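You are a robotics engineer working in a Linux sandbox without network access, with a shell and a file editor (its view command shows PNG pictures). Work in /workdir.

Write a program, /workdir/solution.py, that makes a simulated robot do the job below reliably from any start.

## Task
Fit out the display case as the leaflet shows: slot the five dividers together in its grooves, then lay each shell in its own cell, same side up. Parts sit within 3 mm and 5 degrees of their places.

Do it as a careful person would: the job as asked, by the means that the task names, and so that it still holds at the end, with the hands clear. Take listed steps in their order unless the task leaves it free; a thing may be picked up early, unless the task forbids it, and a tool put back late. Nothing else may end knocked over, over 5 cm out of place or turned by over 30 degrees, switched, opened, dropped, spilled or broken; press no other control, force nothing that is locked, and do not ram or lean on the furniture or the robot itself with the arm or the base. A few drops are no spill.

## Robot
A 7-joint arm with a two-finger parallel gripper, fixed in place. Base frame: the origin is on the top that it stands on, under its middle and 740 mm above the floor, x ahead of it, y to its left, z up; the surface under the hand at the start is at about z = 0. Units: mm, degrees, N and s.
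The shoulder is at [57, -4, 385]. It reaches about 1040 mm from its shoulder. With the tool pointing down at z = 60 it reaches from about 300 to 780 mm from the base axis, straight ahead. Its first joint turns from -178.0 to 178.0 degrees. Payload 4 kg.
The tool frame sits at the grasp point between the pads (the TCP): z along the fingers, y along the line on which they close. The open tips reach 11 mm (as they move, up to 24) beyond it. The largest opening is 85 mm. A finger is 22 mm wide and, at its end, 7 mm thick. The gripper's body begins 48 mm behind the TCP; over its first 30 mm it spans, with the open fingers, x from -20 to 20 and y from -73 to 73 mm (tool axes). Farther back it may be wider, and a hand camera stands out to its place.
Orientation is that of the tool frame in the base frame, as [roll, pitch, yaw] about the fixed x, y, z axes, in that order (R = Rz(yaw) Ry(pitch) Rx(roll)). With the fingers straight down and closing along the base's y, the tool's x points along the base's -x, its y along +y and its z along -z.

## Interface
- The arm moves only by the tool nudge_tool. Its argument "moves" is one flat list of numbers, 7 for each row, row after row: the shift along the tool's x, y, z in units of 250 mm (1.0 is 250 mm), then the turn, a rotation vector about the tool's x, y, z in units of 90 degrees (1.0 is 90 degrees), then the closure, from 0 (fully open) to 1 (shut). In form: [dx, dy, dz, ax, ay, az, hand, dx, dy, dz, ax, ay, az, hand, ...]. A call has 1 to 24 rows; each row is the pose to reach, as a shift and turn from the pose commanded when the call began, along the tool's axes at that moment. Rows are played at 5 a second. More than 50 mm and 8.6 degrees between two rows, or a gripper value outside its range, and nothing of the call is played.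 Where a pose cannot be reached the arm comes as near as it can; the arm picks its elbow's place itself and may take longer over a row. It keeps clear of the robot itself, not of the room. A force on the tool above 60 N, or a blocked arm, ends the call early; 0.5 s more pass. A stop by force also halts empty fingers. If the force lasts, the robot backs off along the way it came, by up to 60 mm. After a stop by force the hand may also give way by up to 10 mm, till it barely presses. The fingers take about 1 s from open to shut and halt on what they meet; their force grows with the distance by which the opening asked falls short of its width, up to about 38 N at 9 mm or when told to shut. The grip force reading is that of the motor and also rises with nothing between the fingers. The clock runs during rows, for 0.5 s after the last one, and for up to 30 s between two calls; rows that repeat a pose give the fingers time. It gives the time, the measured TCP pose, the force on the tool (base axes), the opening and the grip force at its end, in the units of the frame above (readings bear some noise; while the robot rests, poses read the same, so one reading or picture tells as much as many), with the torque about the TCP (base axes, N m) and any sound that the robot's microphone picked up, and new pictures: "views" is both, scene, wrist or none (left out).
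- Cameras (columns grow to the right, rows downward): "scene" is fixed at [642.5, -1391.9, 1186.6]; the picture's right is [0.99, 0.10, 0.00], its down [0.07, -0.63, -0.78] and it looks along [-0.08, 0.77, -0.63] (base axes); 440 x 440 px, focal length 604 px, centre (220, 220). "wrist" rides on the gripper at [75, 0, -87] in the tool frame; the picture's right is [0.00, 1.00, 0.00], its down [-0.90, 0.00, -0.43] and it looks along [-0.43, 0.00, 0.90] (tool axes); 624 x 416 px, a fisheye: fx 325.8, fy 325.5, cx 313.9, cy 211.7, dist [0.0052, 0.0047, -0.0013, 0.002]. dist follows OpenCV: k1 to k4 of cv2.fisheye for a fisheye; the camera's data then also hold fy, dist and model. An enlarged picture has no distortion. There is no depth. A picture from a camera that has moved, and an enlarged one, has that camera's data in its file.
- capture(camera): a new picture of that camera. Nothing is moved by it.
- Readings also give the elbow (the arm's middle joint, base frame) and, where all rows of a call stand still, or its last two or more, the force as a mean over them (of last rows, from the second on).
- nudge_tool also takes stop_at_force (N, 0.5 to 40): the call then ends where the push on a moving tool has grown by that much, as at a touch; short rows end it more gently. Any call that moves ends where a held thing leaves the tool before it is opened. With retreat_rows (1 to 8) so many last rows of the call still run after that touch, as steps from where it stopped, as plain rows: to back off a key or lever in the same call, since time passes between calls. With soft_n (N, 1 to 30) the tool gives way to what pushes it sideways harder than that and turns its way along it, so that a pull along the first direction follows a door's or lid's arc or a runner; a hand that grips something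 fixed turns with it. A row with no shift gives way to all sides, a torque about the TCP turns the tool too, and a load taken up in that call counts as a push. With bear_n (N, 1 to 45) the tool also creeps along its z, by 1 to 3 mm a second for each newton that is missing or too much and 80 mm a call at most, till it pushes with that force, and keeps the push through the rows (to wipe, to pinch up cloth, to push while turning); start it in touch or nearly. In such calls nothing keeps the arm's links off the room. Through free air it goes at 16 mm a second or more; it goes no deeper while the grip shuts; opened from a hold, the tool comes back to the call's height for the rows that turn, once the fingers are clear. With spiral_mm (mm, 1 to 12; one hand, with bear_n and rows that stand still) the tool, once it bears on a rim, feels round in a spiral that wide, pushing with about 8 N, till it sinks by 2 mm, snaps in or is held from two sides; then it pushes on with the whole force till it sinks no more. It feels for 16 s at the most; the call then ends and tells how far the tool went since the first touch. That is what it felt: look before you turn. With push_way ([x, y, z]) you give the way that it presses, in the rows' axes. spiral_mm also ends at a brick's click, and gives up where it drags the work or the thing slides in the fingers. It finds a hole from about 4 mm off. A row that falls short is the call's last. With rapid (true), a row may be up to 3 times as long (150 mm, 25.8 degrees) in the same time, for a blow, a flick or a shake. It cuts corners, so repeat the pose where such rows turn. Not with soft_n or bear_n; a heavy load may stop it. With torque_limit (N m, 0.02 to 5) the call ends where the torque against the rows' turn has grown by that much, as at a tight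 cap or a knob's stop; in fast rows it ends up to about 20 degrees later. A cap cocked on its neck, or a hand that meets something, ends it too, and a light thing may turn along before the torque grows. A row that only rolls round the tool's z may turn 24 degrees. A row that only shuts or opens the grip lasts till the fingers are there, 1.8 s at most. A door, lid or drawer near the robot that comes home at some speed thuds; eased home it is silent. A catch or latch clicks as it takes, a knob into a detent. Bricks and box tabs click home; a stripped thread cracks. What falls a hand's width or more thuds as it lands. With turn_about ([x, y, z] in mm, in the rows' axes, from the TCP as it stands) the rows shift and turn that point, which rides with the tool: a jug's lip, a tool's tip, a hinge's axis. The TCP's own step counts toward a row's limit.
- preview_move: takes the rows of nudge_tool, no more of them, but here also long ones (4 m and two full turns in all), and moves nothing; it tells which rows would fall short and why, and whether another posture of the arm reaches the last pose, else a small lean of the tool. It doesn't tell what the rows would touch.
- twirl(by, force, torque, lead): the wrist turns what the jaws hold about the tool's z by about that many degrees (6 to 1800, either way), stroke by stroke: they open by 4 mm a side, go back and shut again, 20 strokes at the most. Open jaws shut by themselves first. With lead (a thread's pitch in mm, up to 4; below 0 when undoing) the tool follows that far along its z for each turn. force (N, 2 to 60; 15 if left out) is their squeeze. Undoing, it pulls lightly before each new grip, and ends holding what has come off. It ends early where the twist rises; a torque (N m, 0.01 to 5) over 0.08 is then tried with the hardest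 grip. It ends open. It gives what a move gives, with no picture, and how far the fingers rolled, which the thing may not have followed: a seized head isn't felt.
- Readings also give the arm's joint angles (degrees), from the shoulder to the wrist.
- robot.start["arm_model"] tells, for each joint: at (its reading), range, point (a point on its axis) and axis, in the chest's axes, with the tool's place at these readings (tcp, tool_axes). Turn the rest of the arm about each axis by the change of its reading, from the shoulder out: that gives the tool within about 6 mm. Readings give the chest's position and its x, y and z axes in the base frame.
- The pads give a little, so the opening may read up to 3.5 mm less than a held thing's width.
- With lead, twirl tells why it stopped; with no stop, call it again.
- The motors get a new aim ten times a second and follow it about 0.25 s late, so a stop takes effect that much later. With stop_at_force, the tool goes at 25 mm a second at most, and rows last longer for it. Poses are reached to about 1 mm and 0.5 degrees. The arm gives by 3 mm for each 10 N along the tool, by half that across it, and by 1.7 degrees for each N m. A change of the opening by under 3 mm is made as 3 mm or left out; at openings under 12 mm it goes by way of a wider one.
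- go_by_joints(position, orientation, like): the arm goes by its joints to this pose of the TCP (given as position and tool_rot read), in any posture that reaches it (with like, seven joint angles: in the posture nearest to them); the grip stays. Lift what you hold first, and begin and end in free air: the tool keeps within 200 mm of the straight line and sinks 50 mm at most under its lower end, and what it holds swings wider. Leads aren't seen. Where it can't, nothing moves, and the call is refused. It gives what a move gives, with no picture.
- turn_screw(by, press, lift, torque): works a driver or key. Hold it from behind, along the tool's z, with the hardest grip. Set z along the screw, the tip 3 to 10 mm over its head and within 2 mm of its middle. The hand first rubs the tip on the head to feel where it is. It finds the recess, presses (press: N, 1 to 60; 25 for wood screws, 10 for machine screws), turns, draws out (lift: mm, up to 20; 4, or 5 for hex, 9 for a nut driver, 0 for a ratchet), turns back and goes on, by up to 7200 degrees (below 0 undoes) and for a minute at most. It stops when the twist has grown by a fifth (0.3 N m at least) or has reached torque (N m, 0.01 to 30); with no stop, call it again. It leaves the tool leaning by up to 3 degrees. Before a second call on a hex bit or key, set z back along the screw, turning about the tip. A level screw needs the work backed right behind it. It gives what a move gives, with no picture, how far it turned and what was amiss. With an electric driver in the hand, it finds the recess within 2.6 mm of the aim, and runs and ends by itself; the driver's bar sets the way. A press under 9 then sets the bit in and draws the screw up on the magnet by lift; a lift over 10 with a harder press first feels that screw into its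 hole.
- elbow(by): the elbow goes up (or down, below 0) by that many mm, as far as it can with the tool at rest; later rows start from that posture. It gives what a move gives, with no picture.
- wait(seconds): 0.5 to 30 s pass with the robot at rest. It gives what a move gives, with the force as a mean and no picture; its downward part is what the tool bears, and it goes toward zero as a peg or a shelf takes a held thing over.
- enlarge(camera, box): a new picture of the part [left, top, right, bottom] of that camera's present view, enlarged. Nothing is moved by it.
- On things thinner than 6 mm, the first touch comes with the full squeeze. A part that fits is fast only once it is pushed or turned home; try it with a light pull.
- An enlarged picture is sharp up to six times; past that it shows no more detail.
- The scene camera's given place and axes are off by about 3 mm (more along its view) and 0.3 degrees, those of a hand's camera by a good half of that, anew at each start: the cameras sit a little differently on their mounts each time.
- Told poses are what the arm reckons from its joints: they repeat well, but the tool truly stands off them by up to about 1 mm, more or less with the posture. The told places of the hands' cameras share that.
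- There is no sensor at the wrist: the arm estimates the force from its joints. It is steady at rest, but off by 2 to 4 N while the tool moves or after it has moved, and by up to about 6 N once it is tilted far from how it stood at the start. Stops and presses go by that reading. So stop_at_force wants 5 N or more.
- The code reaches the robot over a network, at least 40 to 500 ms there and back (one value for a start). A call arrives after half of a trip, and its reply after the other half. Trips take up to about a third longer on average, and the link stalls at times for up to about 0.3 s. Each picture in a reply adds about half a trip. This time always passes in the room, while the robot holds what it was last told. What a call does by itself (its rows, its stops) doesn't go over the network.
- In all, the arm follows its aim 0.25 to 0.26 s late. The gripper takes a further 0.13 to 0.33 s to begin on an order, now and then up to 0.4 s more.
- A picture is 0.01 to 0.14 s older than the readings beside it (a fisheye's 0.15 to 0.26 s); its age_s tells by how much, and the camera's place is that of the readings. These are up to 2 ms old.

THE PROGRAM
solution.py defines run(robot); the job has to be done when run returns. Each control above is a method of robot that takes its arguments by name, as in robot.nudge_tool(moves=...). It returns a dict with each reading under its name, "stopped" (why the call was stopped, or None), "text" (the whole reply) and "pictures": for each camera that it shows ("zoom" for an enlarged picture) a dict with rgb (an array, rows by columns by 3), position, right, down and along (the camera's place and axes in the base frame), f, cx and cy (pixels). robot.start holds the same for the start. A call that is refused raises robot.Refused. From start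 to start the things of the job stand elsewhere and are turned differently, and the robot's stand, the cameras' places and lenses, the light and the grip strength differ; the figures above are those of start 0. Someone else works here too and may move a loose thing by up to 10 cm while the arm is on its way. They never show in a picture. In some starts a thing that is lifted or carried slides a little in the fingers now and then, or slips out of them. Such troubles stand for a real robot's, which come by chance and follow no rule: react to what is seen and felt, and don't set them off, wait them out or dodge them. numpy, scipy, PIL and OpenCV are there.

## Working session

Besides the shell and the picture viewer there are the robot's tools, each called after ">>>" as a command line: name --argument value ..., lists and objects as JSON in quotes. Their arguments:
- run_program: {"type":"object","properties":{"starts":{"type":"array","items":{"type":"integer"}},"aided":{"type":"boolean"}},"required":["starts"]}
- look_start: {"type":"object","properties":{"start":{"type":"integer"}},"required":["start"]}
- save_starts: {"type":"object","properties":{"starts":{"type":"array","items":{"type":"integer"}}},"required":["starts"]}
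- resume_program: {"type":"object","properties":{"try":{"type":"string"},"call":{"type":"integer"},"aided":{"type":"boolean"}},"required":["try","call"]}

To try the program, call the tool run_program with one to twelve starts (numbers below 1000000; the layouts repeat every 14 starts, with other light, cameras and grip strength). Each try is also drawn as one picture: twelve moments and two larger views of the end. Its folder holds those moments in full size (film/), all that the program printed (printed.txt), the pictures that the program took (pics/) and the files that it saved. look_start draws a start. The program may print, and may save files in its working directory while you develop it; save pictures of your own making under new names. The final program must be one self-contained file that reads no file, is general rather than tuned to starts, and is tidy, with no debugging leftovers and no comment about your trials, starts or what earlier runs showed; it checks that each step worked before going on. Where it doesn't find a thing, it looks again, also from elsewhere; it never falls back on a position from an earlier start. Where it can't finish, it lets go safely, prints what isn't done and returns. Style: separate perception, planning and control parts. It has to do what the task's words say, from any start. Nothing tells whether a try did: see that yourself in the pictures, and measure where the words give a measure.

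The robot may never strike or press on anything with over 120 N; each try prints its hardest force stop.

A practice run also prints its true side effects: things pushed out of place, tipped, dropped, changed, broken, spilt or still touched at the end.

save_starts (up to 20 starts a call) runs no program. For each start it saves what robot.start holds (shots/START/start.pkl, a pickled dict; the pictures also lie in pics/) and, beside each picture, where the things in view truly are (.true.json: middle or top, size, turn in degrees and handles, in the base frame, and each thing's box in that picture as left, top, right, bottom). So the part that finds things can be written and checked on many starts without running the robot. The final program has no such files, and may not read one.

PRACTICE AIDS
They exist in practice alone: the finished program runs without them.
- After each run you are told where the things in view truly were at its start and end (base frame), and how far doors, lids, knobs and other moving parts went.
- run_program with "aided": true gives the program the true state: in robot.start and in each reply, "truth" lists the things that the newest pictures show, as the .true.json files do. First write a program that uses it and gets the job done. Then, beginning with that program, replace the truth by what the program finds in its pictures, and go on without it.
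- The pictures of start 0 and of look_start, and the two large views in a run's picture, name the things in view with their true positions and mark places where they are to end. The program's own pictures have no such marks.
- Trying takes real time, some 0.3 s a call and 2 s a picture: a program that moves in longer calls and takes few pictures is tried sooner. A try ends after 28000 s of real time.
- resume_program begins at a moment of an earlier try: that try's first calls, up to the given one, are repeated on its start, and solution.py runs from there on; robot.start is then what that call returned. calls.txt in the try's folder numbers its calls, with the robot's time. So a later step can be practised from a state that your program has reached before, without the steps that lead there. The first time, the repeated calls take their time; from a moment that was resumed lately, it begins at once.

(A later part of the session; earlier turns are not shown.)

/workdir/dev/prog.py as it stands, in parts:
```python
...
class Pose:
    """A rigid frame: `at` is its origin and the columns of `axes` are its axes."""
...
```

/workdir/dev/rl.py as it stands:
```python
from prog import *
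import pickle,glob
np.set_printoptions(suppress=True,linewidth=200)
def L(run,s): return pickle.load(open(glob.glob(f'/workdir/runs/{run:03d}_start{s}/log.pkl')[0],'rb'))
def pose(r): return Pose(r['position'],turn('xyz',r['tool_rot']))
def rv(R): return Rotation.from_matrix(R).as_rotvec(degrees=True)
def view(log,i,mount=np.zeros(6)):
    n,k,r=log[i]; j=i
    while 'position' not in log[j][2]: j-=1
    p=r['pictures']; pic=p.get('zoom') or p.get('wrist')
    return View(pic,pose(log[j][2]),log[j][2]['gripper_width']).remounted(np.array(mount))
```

>>> run_program --starts '[200,203]'

```text
start 200: the program ran to its end; ended at 884 s after 806 calls; force stops 0; side effects: none; picture: runs/018_start200/film.png
truly, at the start (base frame, mm): display case middle [465.0, -82.0, 20.0], turned -48.0 degrees; long divider middle [219.0, 114.0, 19.0], turned -45.0 degrees; long divider middle [275.0, 170.0, 19.0], turned -45.0 degrees; short divider middle [190.0, 86.0, 19.0], turned -45.0 degrees; short divider middle [247.0, 142.0, 19.0], turned -45.0 degrees; short divider middle [303.0, 199.0, 19.0], turned -45.0 degrees; scallop shell middle [697.0, -236.0, 16.0], turned 29.0 degrees; cockle shell middle [655.0, -369.0, 19.0], turned 44.0 degrees; mussel shell middle [696.0, -147.0, 16.0], turned 53.0 degrees; clam shell middle [654.0, -280.0, 16.0], turned 68.0 degrees; whelk shell middle [786.0, -238.0, 18.0], turned 27.0 degrees; snail shell middle [564.0, -279.0, 19.0], turned 20.0 degrees; turret shell middle [699.0, -325.0, 16.0], turned 55.0 degrees; periwinkle shell middle [741.0, -193.0, 18.0], turned 40.0 degrees; urchin shell middle [608.0, -235.0, 18.0], turned 31.0 degrees; tiger cowrie shell middle [743.0, -282.0, 18.0], turned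 66.0 degrees
truly, at the end (base frame, mm): display case middle [465.0, -82.0, 20.0], turned -48.0 degrees; long divider middle [454.0, -93.0, 19.0], turned -48.0 degrees; long divider middle [499.0, -52.0, 19.0], turned -48.0 degrees; short divider middle [517.0, -118.0, 19.0], turned 42.0 degrees; short divider middle [477.0, -73.0, 19.0], turned 42.0 degrees; short divider middle [436.0, -27.0, 19.0], turned 42.0 degrees; scallop shell middle [697.0, -236.0, 16.0], turned 29.0 degrees; cockle shell middle [655.0, -369.0, 19.0], turned 44.0 degrees; mussel shell middle [696.0, -147.0, 16.0], turned 53.0 degrees; clam shell middle [654.0, -280.0, 16.0], turned 68.0 degrees; whelk shell middle [786.0, -238.0, 18.0], turned 27.0 degrees; snail shell middle [564.0, -279.0, 19.0], turned 20.0 degrees; turret shell middle [699.0, -325.0, 16.0], turned 55.0 degrees; periwinkle shell middle [741.0, -193.0, 18.0], turned 40.0 degrees; urchin shell middle [608.0, -235.0, 18.0], turned 31.0 degrees; tiger cowrie shell middle [743.0, -282.0, 18.0], turned 66.0 degrees
<run_path>.Failure: the arm stopped on its way
[806 884s]

start 203: the program ran to its end; ended at 761 s after 825 calls; force stops 1, the hardest at 76 N; side effects: none; picture: runs/018_start203/film.png
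truly, at the start (base frame, mm): display case middle [386.0, 284.0, 20.0], turned 0.0 degrees; long divider middle [80.0, 263.0, 19.0], turned 3.0 degrees; long divider middle [76.0, 343.0, 19.0], turned 3.0 degrees; short divider middle [82.0, 223.0, 19.0], turned 3.0 degrees; short divider middle [78.0, 303.0, 19.0], turned 3.0 degrees; short divider middle [74.0, 383.0, 19.0], turned 3.0 degrees; scallop shell middle [660.0, 325.0, 16.0], turned 74.0 degrees; cockle shell middle [724.0, 202.0, 19.0], turned 89.0 degrees; mussel shell middle [596.0, 388.0, 16.0], turned 98.0 degrees; clam shell middle [660.0, 264.0, 16.0], turned 113.0 degrees; whelk shell middle [724.0, 387.0, 18.0], turned 72.0 degrees; snail shell middle [596.0, 202.0, 19.0], turned 65.0 degrees; turret shell middle [724.0, 264.0, 16.0], turned 100.0 degrees; periwinkle shell middle [660.0, 388.0, 18.0], turned 85.0 degrees; urchin shell middle [596.0, 264.0, 18.0], turned 76.0 degrees; tiger cowrie shell middle [724.0, 326.0, 18.0], turned 111.0 degrees
truly, at the end (base frame, mm): display case middle [386.0, 284.0, 20.0], turned 0.0 degrees; long divider middle [386.0, 268.0, 19.0], turned 0.0 degrees; long divider middle [386.0, 330.0, 19.0], turned 0.0 degrees; short divider middle [447.0, 299.0, 19.0], turned 90.0 degrees; short divider middle [386.0, 299.0, 19.0], turned 90.0 degrees; short divider middle [325.0, 299.0, 19.0], turned 90.0 degrees; scallop shell middle [662.0, 322.0, 16.0], turned 74.0 degrees; cockle shell middle [725.0, 198.0, 19.0], turned 89.0 degrees; mussel shell middle [598.0, 385.0, 16.0], turned 98.0 degrees; clam shell middle [661.0, 261.0, 16.0], turned 113.0 degrees; whelk shell middle [726.0, 384.0, 18.0], turned 72.0 degrees; snail shell middle [597.0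, 199.0, 19.0], turned 65.0 degrees; turret shell middle [725.0, 260.0, 16.0], turned 100.0 degrees; periwinkle shell middle [662.0, 384.0, 18.0], turned 85.0 degrees; urchin shell middle [474.0, 352.0, 18.0], turned 83.0 degrees; tiger cowrie shell middle [726.0, 322.0, 18.0], turned 111.0 degrees
[822 753s] not done: teal turban
[825 761s] overview 0.62 (array([386., 298.]), -0.2) (array([ 80., 309.]), 2.0) (array([662., 291.]), -1.0)
```

```bash
cd /workdir; cat runs/018_start200/out.txt | cut -c1-200 | grep -v -E "   (case|held|rack|hub|seen)"
```

```text
[6 12s] overview 0.8 (array([479., -69.]), -47.5) (array([252., 145.]), -45.0) (array([ 680., -254.]), -45.0)
[15 30s] mount [0.74, -2.93, -0.35, 0.11, 3.13, 1.37, -0.06, 0.04, 0.12, -0.04, 0.13, -0.23, 0.12, 0.11, -0.16, -0.02, -0.15, 0.05, -0.06, -0.08, 0.36] 0.95
[19 39s] DIVIDER back long divider (-35.0, 15.0)
[42 72s]    error 0.34 0.23 0.08
[45 74s]    entered [ 0.12 -0.14 -0.  ] [0.4 0.1 0.9]
[46 77s]   STOP stopped in row 5: the force on the tool changed by as much as was asked; the commanded pose now lies on the ro [479.3 -28.   40.3] [479.1 -28.1  34.3] [-25.8  59.  -24.1  98.4  18.4  3
[46 77s]    DOWN -0.1 [0.27 0.5  0.1 ] [1.  1.7 2. ] [-25.8  59.  -24.1  98.4  18.4  39.  127.2]
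[54 85s] DIVIDER front long divider (-25.0, 25.0)
[68 106s]    error 0.09 0.2 0.03
[71 109s]    entered [-0.07  0.19  0.  ] [0.9 0.6 0.2]
[72 111s]   STOP stopped in row 5: the force on the tool changed by as much as was asked; the commanded pose now lies on the ro [443.2 -80.3  40.5] [443.4 -80.   34.5] [-34.3  62.  -22.6  93.5  11.3  
[72 111s]    DOWN 0.1 [0.12 0.58 0.03] [-1.   0.5  1.1] [-34.3  62.  -22.6  93.5  11.3  49.7 142.7]
[78 120s] DIVIDER left short divider (-5.0, 12.0)
[79 123s]   resync [-1.5 -0.4  1.2]
[96 152s]    error 0.25 0.04 0.13
[99 155s]    entered [-0.33 -0.26  0.  ] [-1.2  0.7  4.7]
[100 158s]    DOWN -6.8 [0.77 0.09 0.05] [-3.   1.9 20.1] [ 37.9  68.4  56.6 112.2 -64.4  49.9 -82.8]
[107 174s] DIVIDER middle short divider (-5.0, 12.0)
[123 203s]    error 0.09 0.01 0.14
[126 206s]    entered [-0.    0.21  0.  ] [-1.3  0.6  4. ]
[127 209s]    DOWN -6.2 [0.87 0.19 0.38] [-3.7  3.8 19.9] [ 30.8  70.5  57.9 103.8 -61.3  53.4 -83.2]
[137 225s] DIVIDER right short divider (0.0, 30.0)
[150 246s]   STOP stopped in row 6: the force on the tool changed by as much as was asked; the commanded pose now lies on the ro [297.2 175.4  40.8] [296.5 175.1  38. ] [ -7.3  59.6 -24.4 122.5  -9.5 
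[150 246s]    stood [ 0.7  0.3 -0.2] [-0.1  1.1  0.8]
[156 255s] DIVIDER right short divider (-5.0, 12.0)
[181 297s]    error 1.29 0.03 0.13
[192 312s]    error 1.64 0.0 0.19
[203 328s]    error 1.74 0.34 0.03
[214 343s]    error 1.43 0.07 0.28
[225 358s]    error 1.27 0.37 0.03
[236 373s]    error 1.3 0.27 0.01
[239 376s]    entered [-0.56  0.18  0.  ] [1.2 2.1 3.6]
[240 379s]    DOWN -5.6 [1.56 0.49 0.2 ] [-1.9  2.8 20.5] [ 23.8  72.5  58.5  94.2 -57.8  56.8 -84.8]
[245 390s] overview 0.56 (array([466., -82.]), 132.3) (array([ 711., -295.]), -140.0) (array([244., 137.]), 45.0)
[249 397s]   spot red scallop 0.01 [397.  10.  16.]
[249 397s]   spot white cockle 0.08 [249.  36.  19.]
[249 397s]   spot blue mussel 0.01 [125. -11.  16.]
[249 397s]   spot yellow clam 0.09 [251. 249.  16.]
[249 397s]   spot orange whelk 0.09 [351. -19.  18.]
[249 397s]   spot violet snail 0.0 [260.  49.  19.]
[249 397s]   spot cream turret 0.44 [256. 253.  16.]
[249 397s]   spot black periwinkle 0.11 [231.  31.  18.]
[249 397s]   spot green urchin 0.03 [259. 297.  18.]
[249 397s]   spot tiger cowrie 0.21 [351. -16.  18.]
[249 397s]   spot pink conch 0.1 [250.  36.  19.]
[249 397s]   spot teal turban 0.01 [261. 297.  19.]
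[253 407s]    inspect red scallop [388.5   9.1  16. ] -155.9 0.54 [-12.   48.9 -20.4 105.7  23.8  40.2 159. ]
[257 411s]    inspect red scallop [ 379.4 -116.3   16. ] 38.1 0.43 [-33.4  47.5 -14.4 106.9  13.2  37.2 153.4]
[259 415s]   resync [-1.8 -0.5 -0.9]
[261 415s]    inspect red scallop [ 388.9 -126.    16. ] 34.4 0.52 [-34.9  49.1 -14.8 102.1  13.5  40.6 155.3]
[261 415s] red scallop: it is not where it was
[265 418s]    inspect red scallop [ 394.2 -130.3   16. ] -67.5 0.52 [-35.   48.7 -14.8 102.8  13.6  40.3 155.1]
[269 422s]    inspect red scallop [ 418.2 -157.    16. ] 106.9 0.55 [-36.6  51.8 -15.3  93.7  13.8  46.4 157.7]
[273 426s]    inspect red scallop [ 409.9 -149.6   16. ] 44.2 0.48 [-36.   51.  -15.3  96.2  13.9  44.7 156.6]
[273 426s] red scallop: it is not where it was
[277 430s]    inspect red scallop [ 410.6 -149.7   16. ] 44.7 0.46 [-36.3  50.7 -15.3  97.3  14.   44.  156.6]
[281 433s]    inspect red scallop [ 418.2 -156.9   16. ] 106.4 0.47 [-36.7  51.8 -15.5  94.   14.   46.3 157.4]
[285 437s]    inspect red scallop [ 410.2 -149.8   16. ] 44.5 0.5 [-36.3  50.7 -15.5  97.   14.2  44.2 156.4]
[285 437s] red scallop: it is not where it was
[289 440s]    inspect red scallop [ 411.  -150.1   16. ] 45.7 0.52 [-36.2  50.6 -15.5  97.4  14.2  44.  156.2]
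[293 444s]    inspect red scallop [ 414.  -151.9   16. ] 106.3 0.48 [-36.9  51.8 -15.7  94.   14.3  46.2 157.3]
[297 448s]    inspect red scallop [ 410.5 -149.9   16. ] 45.7 0.52 [-35.6  50.5 -14.7  97.2  13.3  44.  157. ]
[297 448s] red scallop: it is not where it was
[297 448s] not done: red scallop
[301 452s]    inspect white cockle [243.6  34.6  19. ] 75.8 0.56 [ -2.9  40.9 -14.1 133.6  27.4  18.1 146.6]
[305 456s]    inspect white cockle [271.7  62.7  19. ] 72.7 0.56 [ -1.1  41.9 -16.5 128.9  25.4  22.1 145.2]
[309 459s]    inspect white cockle [243.7  35.1  19. ] 60.2 0.55 [ -2.8  40.9 -14.3 134.2  28.1  17.6 145.4]
[309 459s] white cockle: it is not where it was
[313 463s]    inspect white cockle [243.7  35.3  19. ] 60.6 0.57 [ -2.7  40.9 -14.1 134.5  28.2  17.3 145.4]
[317 466s]    inspect white cockle [249.4  38.4  19. ] -99.3 0.54 [ -2.7  40.8 -14.  134.7  28.4  17.1 145.4]
[321 470s]    inspect white cockle [244.3  35.3  19. ] 58.0 0.53 [ -3.   41.1 -14.8 133.4  28.   18.4 145.5]
[321 470s] white cockle: it is not where it was
[325 474s]    inspect white cockle [249.2  38.2  19. ] -99.4 0.49 [ -2.5  40.9 -14.1 134.7  28.4  17.1 145. ]
[329 477s]    inspect white cockle [249.3  38.6  19. ] -100.6 0.57 [ -3.   40.9 -14.  134.8  28.7  17.  145.2]
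[333 481s]    inspect white cockle [243.8  34.6  19. ] 74.4 0.56 [ -3.6  41.1 -14.8 133.4  28.5  18.4 145.6]
[333 481s] white cockle: it is not where it was
[337 484s]    inspect white cockle [243.8  35.2  19. ] 79.6 0.51 [ -3.7  41.  -14.4 134.2  28.9  17.6 145.5]
[341 488s]    inspect white cockle [243.8  34.7  19. ] 74.1 0.5 [ -2.9  40.9 -14.3 134.5  28.8  17.3 144.9]
[345 492s]    inspect white cockle [243.6  34.8  19. ] 76.7 0.52 [ -2.8  40.9 -13.8 133.5  26.5  18.1 147.5]
[345 492s] white cockle: it is not where it was
[345 492s] not done: white cockle
[350 492s] blue mussel: no place to look from is in reach
[355 492s] blue mussel: no place to look from is in reach
[360 492s] blue mussel: no place to look from is in reach
[365 492s] blue mussel: no place to look from is in reach
[365 492s] not done: blue mussel
[369 504s]    inspect yellow clam [247.6 251.5  16.5] -24.3 0.51 [ 32.5  48.6 -25.6 110.1  29.1  38.3 145.1]
[371 507s]   resync [2.2 0.4 0.2]
[373 507s]    inspect yellow clam [219.2 223.1  16.5] -23.5 0.51 [ 34.3  45.9 -23.6 117.7  29.2  32.4 142.8]
[377 511s]    inspect yellow clam [190.4 195.   16.5] -25.0 0.52 [ 34.9  43.8 -22.4 125.5  31.3  26.3 140. ]
[377 511s] yellow clam: it is not where it was
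[381 514s]    inspect yellow clam [167.1 169.1  16.5] -176.3 0.59 [ 37.1  42.1 -19.6 132.8  33.6  20.1 136.4]
[385 518s]    inspect yellow clam [139.  140.6  16.5] 178.9 0.59 [ 41.5  40.7 -14.8 140.1  36.5  12.5 132.3]
[389 522s]    inspect yellow clam [166.4 170.1  16.5] 170.4 0.47 [ 37.6  41.9 -19.1 133.   32.5  19.8 137.5]
[389 522s] yellow clam: it is not where it was
[393 526s]    inspect yellow clam [ 16.4 313.9  16.5] 29.6 0.52 [ 71.6  49.6 -30.9 111.7  34.3  38.8 137.7]
[397 530s]    inspect yellow clam [  1.2 309.3  16.5] 75.9 0.52 [ 74.5  50.1 -31.3 110.6  33.7  39.3 135.3]
[401 534s]    inspect yellow clam [ 10.6 319.2  16.5] 72.0 0.51 [ 74.5  50.2 -31.4 110.3  33.6  39.5 135.3]
[401 534s] yellow clam: it is not where it was
[405 537s]    inspect yellow clam [  0.3 309.1  16.5] 76.0 0.54 [ 74.6  50.1 -31.4 110.4  33.7  39.4 135.2]
[409 541s]    inspect yellow clam [  0.4 309.2  16.5] 75.3 0.54 [ 74.6  50.1 -31.4 110.4  33.7  39.4 135.2]
[413 544s]    inspect yellow clam [  0.4 309.1  16.5] 70.6 0.54 [ 74.6  50.1 -31.4 110.4  33.7  39.4 135.2]
[413 544s] yellow clam: it is not where it was
[413 544s] not done: yellow clam
[420 551s]    inspect orange whelk [358.4  -9.7  18. ] -173.7 0.61 [-10.9  48.6 -38.8 129.7  71.7  39.2 175.4]
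[420 551s] orange whelk: no grip is in reach
[424 556s]    inspect orange whelk [364.5  -6.   18. ] -173.4 0.62 [-23.4  50.3 -33.1 112.6  39.8  40.7 146.1]
[424 556s] orange whelk: no grip is in reach
[428 560s]    inspect orange whelk [364.1  -5.9  18. ] -173.7 0.58 [-22.8  50.7 -33.3 111.5  39.5  41.5 146.1]
[432 564s]    inspect orange whelk [336.3 -73.6  18. ] -83.1 0.57 [-30.5  48.4 -30.9 117.   41.6  37.7 151.7]
[436 567s]    inspect orange whelk [335.9 -72.2  18. ] -82.8 0.5 [-31.3  48.5 -31.  116.8  41.7  38.  152.4]
[436 567s] orange whelk: it is not where it was
[440 571s]    inspect orange whelk [336.1 -72.5  18. ] -83.4 0.57 [-31.3  48.6 -31.  116.7  41.6  38.1 152.6]
[444 574s]    inspect orange whelk [336.  -72.8  18. ] -83.4 0.55 [-31.2  48.6 -31.  116.5  41.6  38.1 152.6]
[448 578s]    inspect orange whelk [335.2 -71.7  18. ] -83.0 0.57 [-31.4  48.7 -31.  116.4  41.6  38.3 152.8]
[448 578s] orange whelk: it is not where it was
[448 578s] not done: orange whelk
[452 582s]    inspect violet snail [260.7  44.   19. ] 141.5 0.6 [-10.6  44.4 -27.4 130.7  43.6  25.3 128.5]
[456 582s] violet snail: no grip is in reach
[460 587s]    inspect violet snail [261.1  43.1  19. ] 141.2 0.55 [-11.5  44.5 -27.6 130.6  43.8  25.5 129.3]
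[464 591s]    inspect violet snail [177.9 183.2  19. ] 135.5 0.74 [ 26.9  46.9 -34.2 128.5  48.5  30.  121.9]
[478 591s]    grip -179 26 20.2 36.2
[481 605s]   STOP stopped in row 4: the force on the tool changed by as much as was asked; the commanded pose now lies on the ro [183.8 177.1  39.9] [185.4 176.6  37.7] [  4.3  61.  -20.9 143.5  24.7 
[481 605s] violet snail: the fingers met something on their way down
[488 610s]    inspect violet snail [178.6 182.2  19. ] 136.0 0.42 [ 20.1  43.1 -25.2 134.4  39.4  17.1 103. ]
[493 610s] violet snail: no place to look from is in reach
[498 610s] violet snail: no place to look from is in reach
[498 610s] not done: violet snail
[502 618s]    inspect cream turret [250.2 251.9  16.5] -91.7 0.63 [ 23.8  53.5 -39.5 109.   43.2  44.8 133.2]
[532 618s] cream turret: no grip is in reach
[536 632s]    inspect cream turret [250.4 251.9  16.5] -91.0 0.57 [ 24.   53.2 -39.3 109.8  43.3  44.2 132.4]
[538 636s]   resync [ 0.4 -1.9 -0.5]
[540 636s]    inspect cream turret [330.7 121.7  16.5] 89.0 0.58 [  3.2  51.8 -38.5 113.9  48.1  43.6 148.2]
[544 641s]    inspect cream turret [388.1 -12.4  16.5] 59.0 0.61 [-22.9  51.2 -32.6 107.7  37.8  43.4 149.3]
[544 641s] cream turret: no grip is in reach
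[546 644s]   resync [0.7 1.6 1.2]
[548 644s]    inspect cream turret [387.1 -13.1  16.5] -95.4 0.66 [-22.4  51.4 -32.7 107.1  37.7  43.8 149.1]
[548 644s] cream turret: no grip is in reach
[552 648s]    inspect cream turret [385.9 -11.5  16.5] -95.0 0.7 [-22.4  51.6 -32.5 107.1  37.7  44.1 149.2]
[552 648s] not done: cream turret
[556 651s]    inspect black periwinkle [226.   31.2  18. ] 130.0 0.54 [ -9.7  42.3 -22.7 136.4  46.   19.8 127.9]
[560 655s]    inspect black periwinkle [225.6  31.   18. ] 130.4 0.58 [-11.6  42.5 -23.  136.   46.2  20.5 129.4]
[565 659s]    inspect black periwinkle [312.1 103.8  18. ] 136.3 0.55 [ -5.5  48.1 -31.6 118.4  37.3  34.7 129.5]
[565 659s] black periwinkle: it is not where it was
[570 664s]    inspect black periwinkle [362.5 163.6  18. ] 163.3 0.45 [  0.7  52.2 -32.9 105.7  33.2  42.6 130. ]
[574 668s]    inspect black periwinkle [436.3  36.2  18. ] 126.4 0.56 [-15.5  55.9 -33.9  95.2  35.2  51.2 148.1]
[579 673s]    inspect black periwinkle [519.7 -55.3  18. ] 126.8 0.62 [-27.6  60.1 -28.3  78.6  23.8  56.9 137.3]
[579 673s] black periwinkle: no grip is in reach
[584 676s]    inspect black periwinkle [520.  -55.9  18. ] 129.1 0.63 [-27.8  59.7 -28.3  79.9  23.9  56.1 137.1]
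[584 676s] black periwinkle: no grip is in reach
[589 680s]    inspect black periwinkle [519.6 -55.5  18. ] 128.2 0.59 [-27.8  59.7 -28.3  79.9  23.9  56.1 137.1]
[594 684s]    inspect black periwinkle [519.  -55.1  18. ] 129.0 0.58 [-27.9  59.6 -28.3  80.   24.   56.  137.1]
[599 688s]    inspect black periwinkle [474.3 -96.9  18. ] 129.7 0.54 [-33.6  56.8 -28.3  87.4  25.2  52.1 139.5]
[599 688s] black periwinkle: it is not where it was
[599 688s] not done: black periwinkle
[603 694s]    inspect green urchin [267.8 293.5  18. ] 58.9 0.5 [ 28.   56.2 -40.  101.1  40.9  49.6 134. ]
[608 698s]    inspect green urchin [178.2 445.7  18. ] 65.1 0.43 [ 45.9  62.9 -41.2  82.2  37.   58.8 127.3]
[612 702s]    inspect green urchin [262.1 299.6  18. ] 55.0 0.52 [ 29.3  56.5 -39.9 100.   40.1  49.9 133.7]
[612 702s] green urchin: it is not where it was
[616 706s]    inspect green urchin [170.4 438.9  18. ] 44.1 0.49 [ 52.4  65.3 -46.5  81.1  46.6  65.4 153.2]
[621 710s]    inspect green urchin [172.6 442.9  18. ] 39.5 0.44 [ 47.7  62.9 -41.1  82.   36.9  58.7 125.7]
[625 713s]    inspect green urchin [243.8 317.1  18. ] 60.7 0.45 [ 31.7  57.1 -40.8  99.1  40.7  50.7 130.9]
[625 713s] green urchin: it is not where it was
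[629 717s]    inspect green urchin [167.2 436.3  18. ] 31.9 0.39 [ 52.4  65.5 -47.3  81.6  47.1  65.6 152.1]
[634 721s]    inspect green urchin [172.4 442.5  18. ] 41.7 0.48 [ 47.3  63.6 -42.   80.9  37.4  59.8 125.9]
[638 725s]    inspect green urchin [245. 317.  18.] 54.6 0.47 [ 30.9  57.6 -40.8  97.8  40.4  51.6 132.5]
[638 725s] green urchin: it is not where it was
[642 728s]    inspect green urchin [171.6 440.1  18. ] 41.1 0.51 [ 46.1  62.6 -41.6  83.3  37.3  58.5 126.1]
[646 732s]    inspect green urchin [261.8 300.1  18. ] 51.8 0.48 [ 29.   57.1 -41.1 100.   41.4  50.7 132.4]
[650 735s]    inspect green urchin [175.4 443.4  18. ] 43.3 0.43 [ 45.8  63.1 -42.1  82.5  37.8  59.1 126.3]
[650 735s] green urchin: it is not where it was
[650 735s] not done: green urchin
[654 740s]    inspect tiger cowrie [360.3 -14.3  18. ] -29.5 0.52 [-24.1  49.4 -32.5 114.5  40.4  39.4 146. ]
[658 744s]    inspect tiger cowrie [320.7 -48.3  18. ] -83.1 0.58 [-30.2  47.4 -31.  120.3  43.6  35.7 148.5]
[662 748s]    inspect tiger cowrie [320.2 -51.   18. ] -103.0 0.46 [-29.5  47.7 -31.4 119.2  43.1  36.6 148.3]
[662 748s] tiger cowrie: it is not where it was
[666 751s]    inspect tiger cowrie [338.2 -69.2  18. ] 45.1 0.58 [-31.5  48.6 -32.  116.6  42.7  38.6 151.2]
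[670 755s]    inspect tiger cowrie [327.1 -57.   18. ] 45.0 0.52 [-31.3  48.6 -32.  116.6  42.7  38.6 151. ]
[674 759s]    inspect tiger cowrie [318.8 -50.5  18. ] -106.6 0.48 [-30.5  48.1 -31.7 117.9  42.9  37.5 149.6]
[674 759s] tiger cowrie: it is not where it was
[678 762s]    inspect tiger cowrie [350.3 -82.1  18. ] 45.7 0.52 [-34.4  50.2 -32.8 112.   42.2  41.9 155.6]
[682 766s]    inspect tiger cowrie [347.8 -79.5  18. ] 44.7 0.53 [-33.6  49.9 -32.7 112.9  42.3  41.3 154.4]
[686 769s]    inspect tiger cowrie [338.3 -69.   18. ] 44.3 0.58 [-30.9  48.3 -31.3 116.7  42.   38.2 151.6]
[686 769s] tiger cowrie: it is not where it was
[690 773s]    inspect tiger cowrie [334.8 -65.3  18. ] 45.5 0.54 [-30.9  48.3 -31.3 116.6  42.   38.2 151.7]
[694 776s]    inspect tiger cowrie [326.8 -56.8  18. ] 44.8 0.56 [-30.8  48.4 -31.4 116.4  41.9  38.4 151.7]
[698 780s]    inspect tiger cowrie [322.3 -49.5  18. ] 100.8 0.54 [-29.3  47.5 -30.8 119.1  42.5  36.3 149. ]
[698 780s] tiger cowrie: it is not where it was
[698 780s] not done: tiger cowrie
[702 784s]    inspect pink conch [241.3  36.2  19. ] 93.8 0.53 [-11.9  43.5 -26.4 133.   45.8  23.6 128.2]
[706 788s]    inspect pink conch [342.1 -54.3  19. ] -118.5 0.53 [-30.7  48.3 -31.4 117.   42.   38.  151.2]
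[710 792s]    inspect pink conch [ 433.4 -139.    19. ] 115.3 0.62 [-42.6  54.5 -28.1  94.   27.2  49.  145. ]
[710 792s] pink conch: no grip is in reach
[714 796s]    inspect pink conch [ 431.1 -134.8   19. ] -108.3 0.57 [-41.1  54.8 -28.2  93.1  27.   49.4 144. ]
[721 801s]    inspect pink conch [ 558.2 -102.2   19. ] -106.8 0.6 [-28.7  65.2 -28.9  65.4  24.5  64.9 142.8]
[721 801s] pink conch: no grip is in reach
[728 806s]    inspect pink conch [ 558.3 -101.9   19. ] -107.4 0.63 [-29.5  64.4 -29.   67.1  24.7  63.9 142.8]
[728 806s] pink conch: no grip is in reach
[735 810s]    inspect pink conch [ 558.1 -102.    19. ] -108.2 0.55 [-29.5  64.5 -29.   67.1  24.6  64.  142.8]
[742 816s]    inspect pink conch [705.7 -12.8  19. ] -102.0 0.51 [ -8.4  87.2 -27.7   6.6  22.5  95.6 147.5]
[747 816s] pink conch: no place to look from is in reach
[747 816s] not done: pink conch
[751 824s]    inspect teal turban [259.1 306.   19. ] 32.7 0.49 [ 28.3  56.  -39.2 101.1  40.   49.1 134.8]
[755 829s]    inspect teal turban [173.7 440.1  19. ] 145.5 0.43 [ 46.4  62.  -40.4  84.1  36.2  57.3 126.7]
[760 832s]    inspect teal turban [171.7 449.8  19. ] -154.5 0.52 [ 48.4  63.2 -40.5  80.6  35.8  59.  126.6]
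[760 832s] teal turban: it is not where it was
[765 836s]    inspect teal turban [172.8 451.   19. ] -154.5 0.57 [ 48.5  62.9 -40.5  81.4  35.9  58.5 126.1]
[770 841s]    inspect teal turban [171.6 448.8  19. ] -153.7 0.61 [ 43.8  56.6 -33.3  92.5  27.   44.2  96.5]
[772 841s]    grip -162 0 21.7 37.7
[776 851s]    gripped 16.7 [-0.4  1.4  2.7] [-0.3 -1.4 -0.6] [ 57.5  58.3 -28.2 102.8  48.7  32.1 107. ]
[779 857s] teal turban: the case is not where it was
[784 862s]    inspect teal turban [172.9 451.1  19. ] -154.3 0.48 [ 48.1  63.7 -42.   80.6  37.4  59.9 125. ]
[789 866s]    inspect teal turban [171.6 449.7  19. ] -153.6 0.57 [ 48.   64.  -42.1  79.9  37.5  60.4 125.8]
[794 870s]    inspect teal turban [173.1 451.3  19. ] -154.0 0.57 [ 48.   64.  -42.1  79.9  37.5  60.4 125.8]
[794 870s] teal turban: it is not where it was
[799 873s]    inspect teal turban [172.3 450.7  19. ] -155.8 0.52 [ 48.1  63.7 -42.1  80.8  37.6  59.8 125.3]
[804 877s]    inspect teal turban [173.1 451.1  19. ] -154.4 0.6 [ 48.   64.  -42.1  79.9  37.5  60.3 125.7]
[804 877s] not done: teal turban
[806 884s]   STOP REACH [503.1  -8.8 345.5] [518.  -34.5 359.2] [-23.1  59.2 -81.4  70.8  56.2 117.5 175.6]
[806 884s] Traceback (most recent call last):
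  File "solution.py", line 1360, in run
    try: _run(rec)
         ~~~~^^^^^
  File "solution.py", line 1336, in run
    bench.overview()
    ~~~~~~~~~~~~~~^^
  File "solution.py", line 975, in overview
    self.arm.travel([camera_over(self.case.world([0.0, -40.0, 0.0]), OVERVIEW_HEIGHT, self.case.yaw - 90.0)])
    ~~~~~~~~~~~~~~~^^^^^^^^^^^^^^^^^^^^^^^^^^^^^^^^^^^^^^^^^^^^^^^^^^^^^^^^^^^^^^^^^^^^^^^^^^^^^^^^^^^^^^^^^^
  File "solution.py", line 887, in travel
    raise Failure("the arm stopped on its way")
<run_path>.Failure: the arm stopped on its way
[806 884s] 
```

```bash
cd /workdir; cat runs/018_start203/out.txt | cut -c1-210 | grep -v -E "   (case|held|rack|hub|seen)" | sed -n '1,400p' | awk '/spot|overview|DOWN|error|DIVIDER|entered/{print; next} n<34 && f{print; n++} /spot teal/{f=1}' | head -90; grep -n -E "STOP" runs/018_start203/out.txt | grep -v "as much as was asked" | cut -c1-260 | head
```

```text
[6 12s] overview 0.83 (array([386., 300.]), -0.5) (array([ 80., 307.]), 2.0) (array([660., 295.]), -1.0)
[19 35s] DIVIDER back long divider (-35.0, 15.0)
[39 58s]    error 0.08 0.55 0.15
[45 64s]    error 0.37 0.17 0.3
[47 66s]    error 0.01 0.11 0.07
[50 68s]    entered [0.3 0.  0. ] [ 0.  -0.5  0.9]
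[51 70s]    DOWN -0.5 [0.1  0.22 0.03] [-0.3 -2.2  1. ] [ 25.4  60.4 -25.6  94.4  18.5  41.3 123.4]
[62 78s] DIVIDER front long divider (30.0, 25.0)
[81 103s] DIVIDER front long divider (-35.0, 15.0)
[105 133s]    error 3.08 0.46 0.21
[116 146s]    error 2.78 0.54 0.01
[127 158s]    error 2.1 1.09 0.1
[138 170s]    error 1.05 0.55 0.1
[149 183s]    error 0.42 1.16 0.04
[160 196s]    error 0.4 0.82 0.05
[163 198s]    entered [-0.35 -0.24 -0.  ] [-0.4  1.7 -0.3]
[164 200s]    DOWN -0.1 [0.17 0.35 0.21] [-0.8 -0.6  3.4] [ 30.4  54.9  -7.2 102.8  -4.9  35.2 148.9]
[170 206s] DIVIDER left short divider (-5.0, 12.0)
[195 242s]    error 0.93 0.06 0.05
[206 255s]    error 0.44 0.11 0.09
[209 257s]    entered [-0.38 -0.18  0.  ] [-0.5  0.4  7. ]
[210 259s]    DOWN -1.4 [0.07 0.21 0.13] [-4.3 -2.1 31.5] [ 90.6  71.5  61.1 107.2 -64.3  56.7 -89.4]
[217 274s] DIVIDER middle short divider (-5.0, 12.0)
[241 308s]    error 0.54 0.01 0.29
[252 321s]    error 0.7 0.07 0.12
[263 333s]    error 0.5 0.24 0.07
[269 339s]    error 0.31 0.21 0.01
[272 342s]    entered [-0.18  0.01  0.  ] [2.1 0.3 4.5]
[273 344s]    DOWN -0.3 [0.1  0.03 0.29] [-5.1 -1.5 31.6] [ 83.   73.   61.9  99.5 -61.7  59.4 -88.7]
[285 358s] DIVIDER right short divider (52.0, 20.0)
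[304 383s] DIVIDER right short divider (-5.0, 12.0)
[329 419s]    error 0.23 0.26 0.22
[332 422s]    error 0.25 0.05 0.17
[335 424s]    entered [-0.27  0.11 -0.  ] [-1.4 -1.7  7.4]
[336 426s]    DOWN 0.2 [0.03 0.45 0.4 ] [-8.2 -3.6 30.4] [ 75.3  74.9  62.4  89.4 -59.5  63.2 -89.8]
[341 436s] overview 0.61 (array([384., 283.]), 179.5) (array([654., 293.]), 90.0) (array([ 75., 313.]), 92.0)
[345 444s]   spot red scallop 0.0 [158. 219.  16.]
[345 444s]   spot white cockle 0.21 [231. 473.  19.]
[345 444s]   spot blue mussel 0.01 [-78. 188.  16.]
[345 444s]   spot yellow clam 0.08 [155. 228.  16.]
[345 444s]   spot orange whelk 0.01 [145. 386.  18.]
[345 444s]   spot violet snail 0.01 [232. 471.  19.]
[345 444s]   spot cream turret 0.35 [155. 233.  16.]
[345 444s]   spot black periwinkle 0.16 [161. 217.  18.]
[345 444s]   spot green urchin 0.02 [-73. 379.  18.]
[345 444s]   spot tiger cowrie 0.11 [147. 386.  18.]
[345 444s]   spot pink conch 0.15 [235. 472.  19.]
[345 444s]   spot teal turban 0.01 [-71. 385.  19.]
[825 761s] overview 0.62 (array([386., 298.]), -0.2) (array([ 80., 309.]), 2.0) (array([662., 291.]), -1.0)
276:[785 740s]   STOP stopped in row 21: the force on the tool passed its limit at 76 N (the readings are from after the stop); the  [243.4 531.8 114.8] [234.8 517.8  62.8] [ 62.9  63.6 -34.4  69.2  46.9  71.9  14.5]
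```

```bash
cd /workdir/dev; cat > drift.py <<'E'
from rl import *
import sys
log=L(int(sys.argv[1]),int(sys.argv[2])); a,b=int(sys.argv[3]),int(sys.argv[4])
aim=pose(log[0][2])
for i,(n,k,r) in enumerate(log[1:],1):
    if isinstance(r,str): continue
    if n=='nudge_tool':
        m=np.array(k['moves']).reshape(-1,7)[-1]; aim=aim*Pose(m[:3]*250,Rotation.from_rotvec(m[3:6]*90,degrees=True).as_matrix())
    if 'position' in r and n!='preview_move':
        p=pose(r)
        if a<=i<=b: print(i,n,len(k.get('moves',[]))//7,(p.at-aim.at).round(1),rv(p.axes@aim.axes.T).round(2),r['joint angles'],(r['stopped'] or '')[:30])
        if r['stopped']: aim=p
E
python3 drift.py 18 203 66 150 | cut -c1-170; sed -n '/\[81 103s\]/,/\[127 158s\]/p' ../runs/018_start203/out.txt | cut -c1-150
```

```text
67 nudge_tool 1 [-0.5  0.5  0.4] [ 0.09 -0.1  -0.16] [35.5, 52.8, -26.6, 128.2, 3.9, 17.8, 123.2] 
68 nudge_tool 4 [-0.5  0.4 -0.3] [ 0.09  0.   -0.16] [36.6, 57.5, -24.6, 127.5, 5.6, 13.9, 123.3] 
69 nudge_tool 3 [-0.4  0.2  0.3] [ 0.09  0.   -0.16] [36.6, 57.4, -24.7, 127.5, 5.6, 14.0, 123.3] 
70 nudge_tool 4 [0.3 0.9 0.1] [ 0.09 -0.1  -0.16] [35.1, 52.9, -27.0, 128.1, 4.9, 17.9, 122.3] 
71 nudge_tool 3 [-0.5  0.6 -0. ] [ 0.09  0.   -0.16] [33.0, 44.5, -30.6, 128.0, 0.8, 26.2, 123.0] 
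72 nudge_tool 4 [-0.1  0.2  0.1] [ 0.09  0.   -0.18] [43.1, 47.9, -29.6, 113.1, -1.4, 34.6, 117.5] 
74 nudge_tool 2 [-0.6  0.3 -0.1] [ 0.09 -0.1  -0.04] [44.1, 53.7, -27.9, 113.1, 0.6, 29.1, 117.8] 
75 nudge_tool 6 [-0.4  1.2  2.7] [ 0.09 -0.1  -0.04] [45.0, 59.0, -26.4, 112.2, 2.4, 24.9, 118.1] stopped in row 6: the force on
76 nudge_tool 3 [ 0.  -0.1  0. ] [-0.   0.1 -0. ] [45.0, 59.0, -26.4, 112.2, 2.4, 24.9, 118.1] 
77 nudge_tool 5 [ 0.4 -1.1 -0.2] [0. 0. 0.] [42.0, 48.5, -31.0, 113.0, 0.7, 34.5, 115.7] 
78 nudge_tool 8 [ 0.8 -1.  -0.3] [-0.1  0.1 -0. ] [31.5, 39.7, -15.8, 105.8, 16.7, 36.9, 125.1] 
79 elbow 0 [ 0.3 -0.6 -0.3] [-0.1  0.1 -0. ] [42.2, 38.3, 0.1, 106.2, -0.1, 35.6, 140.2] 
80 nudge_tool 3 [ 0.3 -0.7 -0.4] [-0.1  0.1 -0. ] [42.2, 38.3, 0.0, 106.2, 0.0, 35.6, 140.2] 
82 nudge_tool 9 [0.5 0.8 0.1] [-0.1   0.1  -0.28] [70.7, 39.2, -12.0, 121.2, -17.6, 24.4, 118.1] 
84 nudge_tool 3 [ 0.9  0.  -0. ] [-0.1   0.1  -0.29] [69.6, 47.6, -13.6, 121.3, -17.0, 16.1, 119.5] 
86 nudge_tool 1 [ 0.6 -1.2  0.1] [-0.1   0.1  -0.28] [69.5, 47.6, -13.7, 121.5, -16.9, 15.9, 119.4] 
87 nudge_tool 4 [ 0.3 -1.1 -0.3] [-0.1   0.1  -0.28] [69.0, 52.2, -14.3, 121.0, -16.2, 11.9, 119.8] 
88 nudge_tool 3 [ 0.3 -1.3 -0.2] [-0.1   0.1   0.02] [69.0, 52.2, -14.3, 121.0, -16.1, 12.0, 120.0] 
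89 nudge_tool 4 [ 0.6 -0.8 -0.2] [-0.1   0.1   0.12] [69.3, 47.7, -14.1, 121.4, -15.7, 16.0, 118.5] 
90 nudge_tool 3 [ 0.7 -0.5  0.3] [-0.1   0.1   0.12] [70.8, 39.2, -11.9, 121.1, -17.6, 24.6, 118.5] 
91 nudge_tool 10 [ 0.4 -1.2 -0.1] [-0.19  0.3   0.23] [30.5, 45.1, -6.9, 102.5, -5.6, 45.3, 148.4] 
93 nudge_tool 2 [-0.3 -0.8 -0.3] [-0.19  0.2   0.23] [29.9, 50.8, -7.2, 101.7, -4.7, 40.4, 148.8] 
94 nudge_tool 2 [ 0.  -1.3 -0.9] [-0.1  0.3  0.1] [30.4, 52.7, -6.2, 101.7, -5.8, 38.7, 150.2] 
95 nudge_tool 3 [ 0.4 -0.8 -0.4] [-0.1  0.2  0.3] [30.4, 52.7, -6.3, 101.6, -5.7, 38.7, 150.1] 
96 nudge_tool 3 [ 0.2 -0.7 -0.6] [-0.09  0.3  -0.2 ] [30.3, 52.7, -6.4, 101.7, -5.8, 38.6, 149.8] 
97 nudge_tool 3 [ 0.4 -0.8 -0.6] [-0.1  0.3  0. ] [30.2, 52.7, -6.5, 101.6, -5.6, 38.7, 149.8] 
98 nudge_tool 3 [ 0.3 -0.7 -0.8] [-0.1  0.2 -0. ] [30.2, 52.7, -6.6, 101.6, -5.6, 38.6, 149.8] 
99 nudge_tool 3 [ 0.  -0.9 -0.3] [-0.1  0.3  0. ] [30.2, 52.6, -6.6, 101.7, -5.5, 38.7, 149.7] 
100 nudge_tool 3 [ 0.1 -0.8 -0.3] [-0.1  0.3  0. ] [30.1, 52.6, -6.7, 101.7, -5.4, 38.7, 149.6] 
101 nudge_tool 3 [-0.3 -0.5 -0.7] [-0.1  0.3  0. ] [30.2, 52.7, -6.7, 101.7, -5.4, 38.6, 149.5] 
102 nudge_tool 3 [ 0.3 -1.1 -0.4] [ 0.    0.2  -0.03] [30.0, 52.7, -6.8, 101.7, -5.3, 38.6, 149.6] 
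103 nudge_tool 3 [ 0.4 -0.8 -0.5] [-0.1  0.3  0. ] [30.0, 52.7, -6.8, 101.6, -5.2, 38.7, 149.5] 
104 nudge_tool 3 [ 0.3 -0.6 -0.7] [-0.1  0.2 -0. ] [30.0, 52.7, -6.9, 101.6, -5.1, 38.6, 149.4] 
106 nudge_tool 3 [-0.1 -0.8 -0.5] [-0.09  0.3  -0.  ] [30.1, 52.6, -7.0, 102.1, -5.1, 38.3, 149.1] 
107 nudge_tool 3 [-0.4 -1.  -0.1] [-0.09  0.3  -0.  ] [30.0, 52.5, -7.1, 102.2, -5.1, 38.3, 149.1] 
108 nudge_tool 3 [ 0.  -0.8 -0.1] [-0.09  0.3  -0.  ] [30.0, 52.5, -7.1, 102.1, -5.0, 38.3, 149.0] 
109 nudge_tool 3 [-0.1 -1.  -0.6] [-0.09  0.3  -0.  ] [30.0, 52.6, -7.1, 102.1, -5.0, 38.3, 149.0] 
110 nudge_tool 3 [ 0.4 -0.4 -0.4] [-0.09  0.3  -0.  ] [30.0, 52.6, -7.2, 102.0, -4.9, 38.4, 148.9] 
111 nudge_tool 3 [ 0.  -0.9  0. ] [-0.09  0.3  -0.  ] [29.9, 52.5, -7.2, 102.1, -4.9, 38.3, 148.9] 
112 nudge_tool 3 [-0.1 -0.7 -0.3] [-0.09  0.3  -0.  ] [30.7, 52.5, -6.0, 102.2, -6.3, 38.4, 150.2] 
113 nudge_tool 3 [-0.4 -1.  -0.9] [-0.09  0.3  -0.  ] [30.7, 52.5, -6.1, 102.2, -6.3, 38.3, 150.2] 
114 nudge_tool 3 [ 0.  -0.7  0.2] [-0.09  0.3  -0.  ] [30.6, 52.4, -6.2, 102.2, -6.2, 38.4, 150.1] 
115 nudge_tool 3 [ 0.3 -0.5 -0.2] [-0.09  0.3  -0.  ] [30.6, 52.5, -6.2, 102.1, -6.1, 38.4, 150.0] 
117 nudge_tool 3 [ 0.3 -0.7 -0.6] [-0.09  0.3  -0.  ] [30.7, 52.4, -6.3, 102.5, -6.1, 38.0, 149.9] 
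118 nudge_tool 3 [ 0.  -0.7 -0.1] [-0.09  0.3  -0.  ] [30.7, 52.3, -6.3, 102.6, -6.1, 38.1, 149.9] 
119 nudge_tool 3 [ 0.1 -0.6 -1.2] [-0.09  0.3  -0.  ] [30.7, 52.5, -6.4, 102.5, -6.1, 38.0, 149.8] 
120 nudge_tool 3 [ 0.3 -0.7 -0.5] [-0.09  0.3  -0.  ] [30.6, 52.4, -6.4, 102.6, -6.0, 38.1, 149.8] 
121 nudge_tool 3 [ 0.6 -0.8 -0.8] [-0.09  0.3  -0.  ] [30.6, 52.4, -6.5, 102.5, -5.9, 38.0, 149.7] 
122 nudge_tool 3 [ 0.4 -0.7 -1. ] [-0.09  0.3  -0.  ] [30.6, 52.5, -6.5, 102.5, -5.9, 38.0, 149.7] 
123 nudge_tool 3 [ 0.3 -0.7 -0.9] [-0.09  0.3  -0.  ] [30.5, 52.4, -6.6, 102.6, -5.8, 38.0, 149.6] 
124 nudge_tool 3 [ 0.1 -0.7 -0.5] [-0.09  0.3  -0.  ] [30.5, 52.4, -6.6, 102.6, -5.7, 38.0, 149.5] 
125 nudge_tool 3 [ 0.3 -0.7 -0.5] [-0.09  0.3  -0.  ] [30.4, 52.4, -6.7, 102.6, -5.7, 38.0, 149.5] 
126 nudge_tool 3 [-0.3 -0.8 -0.8] [-0.09  0.3  -0.  ] [30.4, 52.5, -6.7, 102.6, -5.6, 37.9, 149.4] 
128 nudge_tool 3 [ 0.5 -0.2 -0.8] [-0.1   0.3  -0.05] [30.6, 52.4, -6.8, 102.8, -5.6, 37.7, 149.3] 
129 nudge_tool 3 [ 0.1 -1.1 -0.4] [-0.1   0.3  -0.05] [30.5, 52.3, -6.8, 103.0, -5.6, 37.7, 149.2] 
130 nudge_tool 3 [ 0.4 -0.6 -0.2] [-0.1   0.3  -0.05] [30.5, 52.3, -6.9, 102.9, -5.5, 37.8, 149.1] 
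131 nudge_tool 3 [ 0.1 -0.9 -0.7] [-0.1   0.3  -0.05] [30.5, 52.4, -6.9, 102.9, -5.5, 37.7, 149.1] 
132 nudge_tool 3 [ 0.5 -0.6 -0.2] [-0.1   0.3  -0.05] [30.5, 52.3, -7.0, 102.8, -5.4, 37.8, 149.0] 
133 nudge_tool 3 [ 0.2 -1.1 -0.4] [-0.1   0.3  -0.05] [30.4, 52.3, -7.0, 102.9, -5.3, 37.7, 149.0] 
134 nudge_tool 3 [ 0.1 -1.1 -0.5] [-0.1   0.3  -0.05] [30.3, 52.3, -7.1, 103.0, -5.3, 37.7, 149.0] 
135 nudge_tool 3 [ 0.6 -1.3 -0.6] [-0.1   0.3  -0.05] [30.2, 52.4, -7.1, 102.9, -5.2, 37.7, 148.9] 
136 nudge_tool 3 [ 0.5 -1.1 -0.6] [-0.1   0.3  -0.05] [30.2, 52.4, -7.2, 102.9, -5.1, 37.7, 148.8] 
137 nudge_tool 3 [ 0.1 -0.7 -0.5] [-0.1   0.3  -0.05] [30.3, 52.4, -7.3, 102.9, -5.0, 37.7, 148.7] 
139 nudge_tool 3 [ 0.  -1.  -0.4] [-0.1   0.3  -0.05] [30.3, 52.3, -7.3, 103.1, -5.0, 37.5, 148.6] 
140 nudge_tool 3 [ 0.1 -0.9 -0.7] [-0.1   0.3  -0.05] [31.1, 52.2, -6.0, 103.2, -6.7, 37.5, 150.2] 
141 nudge_tool 3 [ 0.  -0.6 -0.6] [-0.1   0.3  -0.05] [31.1, 52.2, -6.1, 103.1, -6.6, 37.6, 150.1] 
142 nudge_tool 3 [-0.1 -0.7 -0.5] [-0.1   0.3  -0.05] [31.1, 52.2, -6.1, 103.1, -6.6, 37.6, 150.0] 
143 nudge_tool 3 [ 0.3 -0.8 -0.1] [-0.1   0.3  -0.05] [31.0, 52.2, -6.2, 103.1, -6.5, 37.6, 150.0] 
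144 nudge_tool 3 [-0.1 -0.6 -0.7] [-0.1   0.3  -0.05] [31.0, 52.3, -6.2, 103.1, -6.4, 37.6, 149.9] 
145 nudge_tool 3 [ 0.5 -1.2 -0.5] [-0.1   0.3  -0.05] [30.9, 52.2, -6.3, 103.1, -6.3, 37.6, 149.9] 
146 nudge_tool 3 [ 0.2 -1.  -0.6] [-0.1   0.3  -0.05] [30.9, 52.3, -6.3, 103.1, -6.3, 37.6, 149.8] 
147 nudge_tool 3 [ 0.5 -0.7 -0.2] [-0.1   0.3  -0.05] [30.9, 52.2, -6.4, 103.1, -6.2, 37.6, 149.7] 
148 nudge_tool 3 [ 0.5 -1.  -0.6] [-0.1   0.3  -0.05] [30.8, 52.3, -6.4, 103.1, -6.1, 37.6, 149.7] 
150 nudge_tool 3 [ 0.5 -1.1 -0.6] [-0.1   0.3  -0.02] [30.8, 52.3, -6.5, 103.1, -6.1, 37.6, 149.7] 
[81 103s] DIVIDER front long divider (-35.0, 15.0)
[83 106s]    rack [ 0.13 -0.37] 0.24 0.69
[85 108s]    seen [0.  1.9 0. ] 1.0 [ 69.6  47.6 -13.6 121.3 -17.   16.1 119.5]
[92 118s]    case [-0.44  0.14] 0.04 0.95
[92 118s]    held [0.   0.65 0.  ] 0.97 -6.846697824627911
[105 133s]    case [ 0.14 -0.28] -0.06 0.96
[105 133s]    held [ 0.   -0.14  0.  ] 0.92 2.888755732707935
[105 133s]    error 3.08 0.46 0.21
[116 146s]    case [0.05 0.04] 0.04 0.95
[116 146s]    held [-0.    0.02  0.  ] 0.92 2.5959412483199173
[116 146s]    error 2.78 0.54 0.01
[127 158s]    case [0.32 0.29] 0.02 0.96
```

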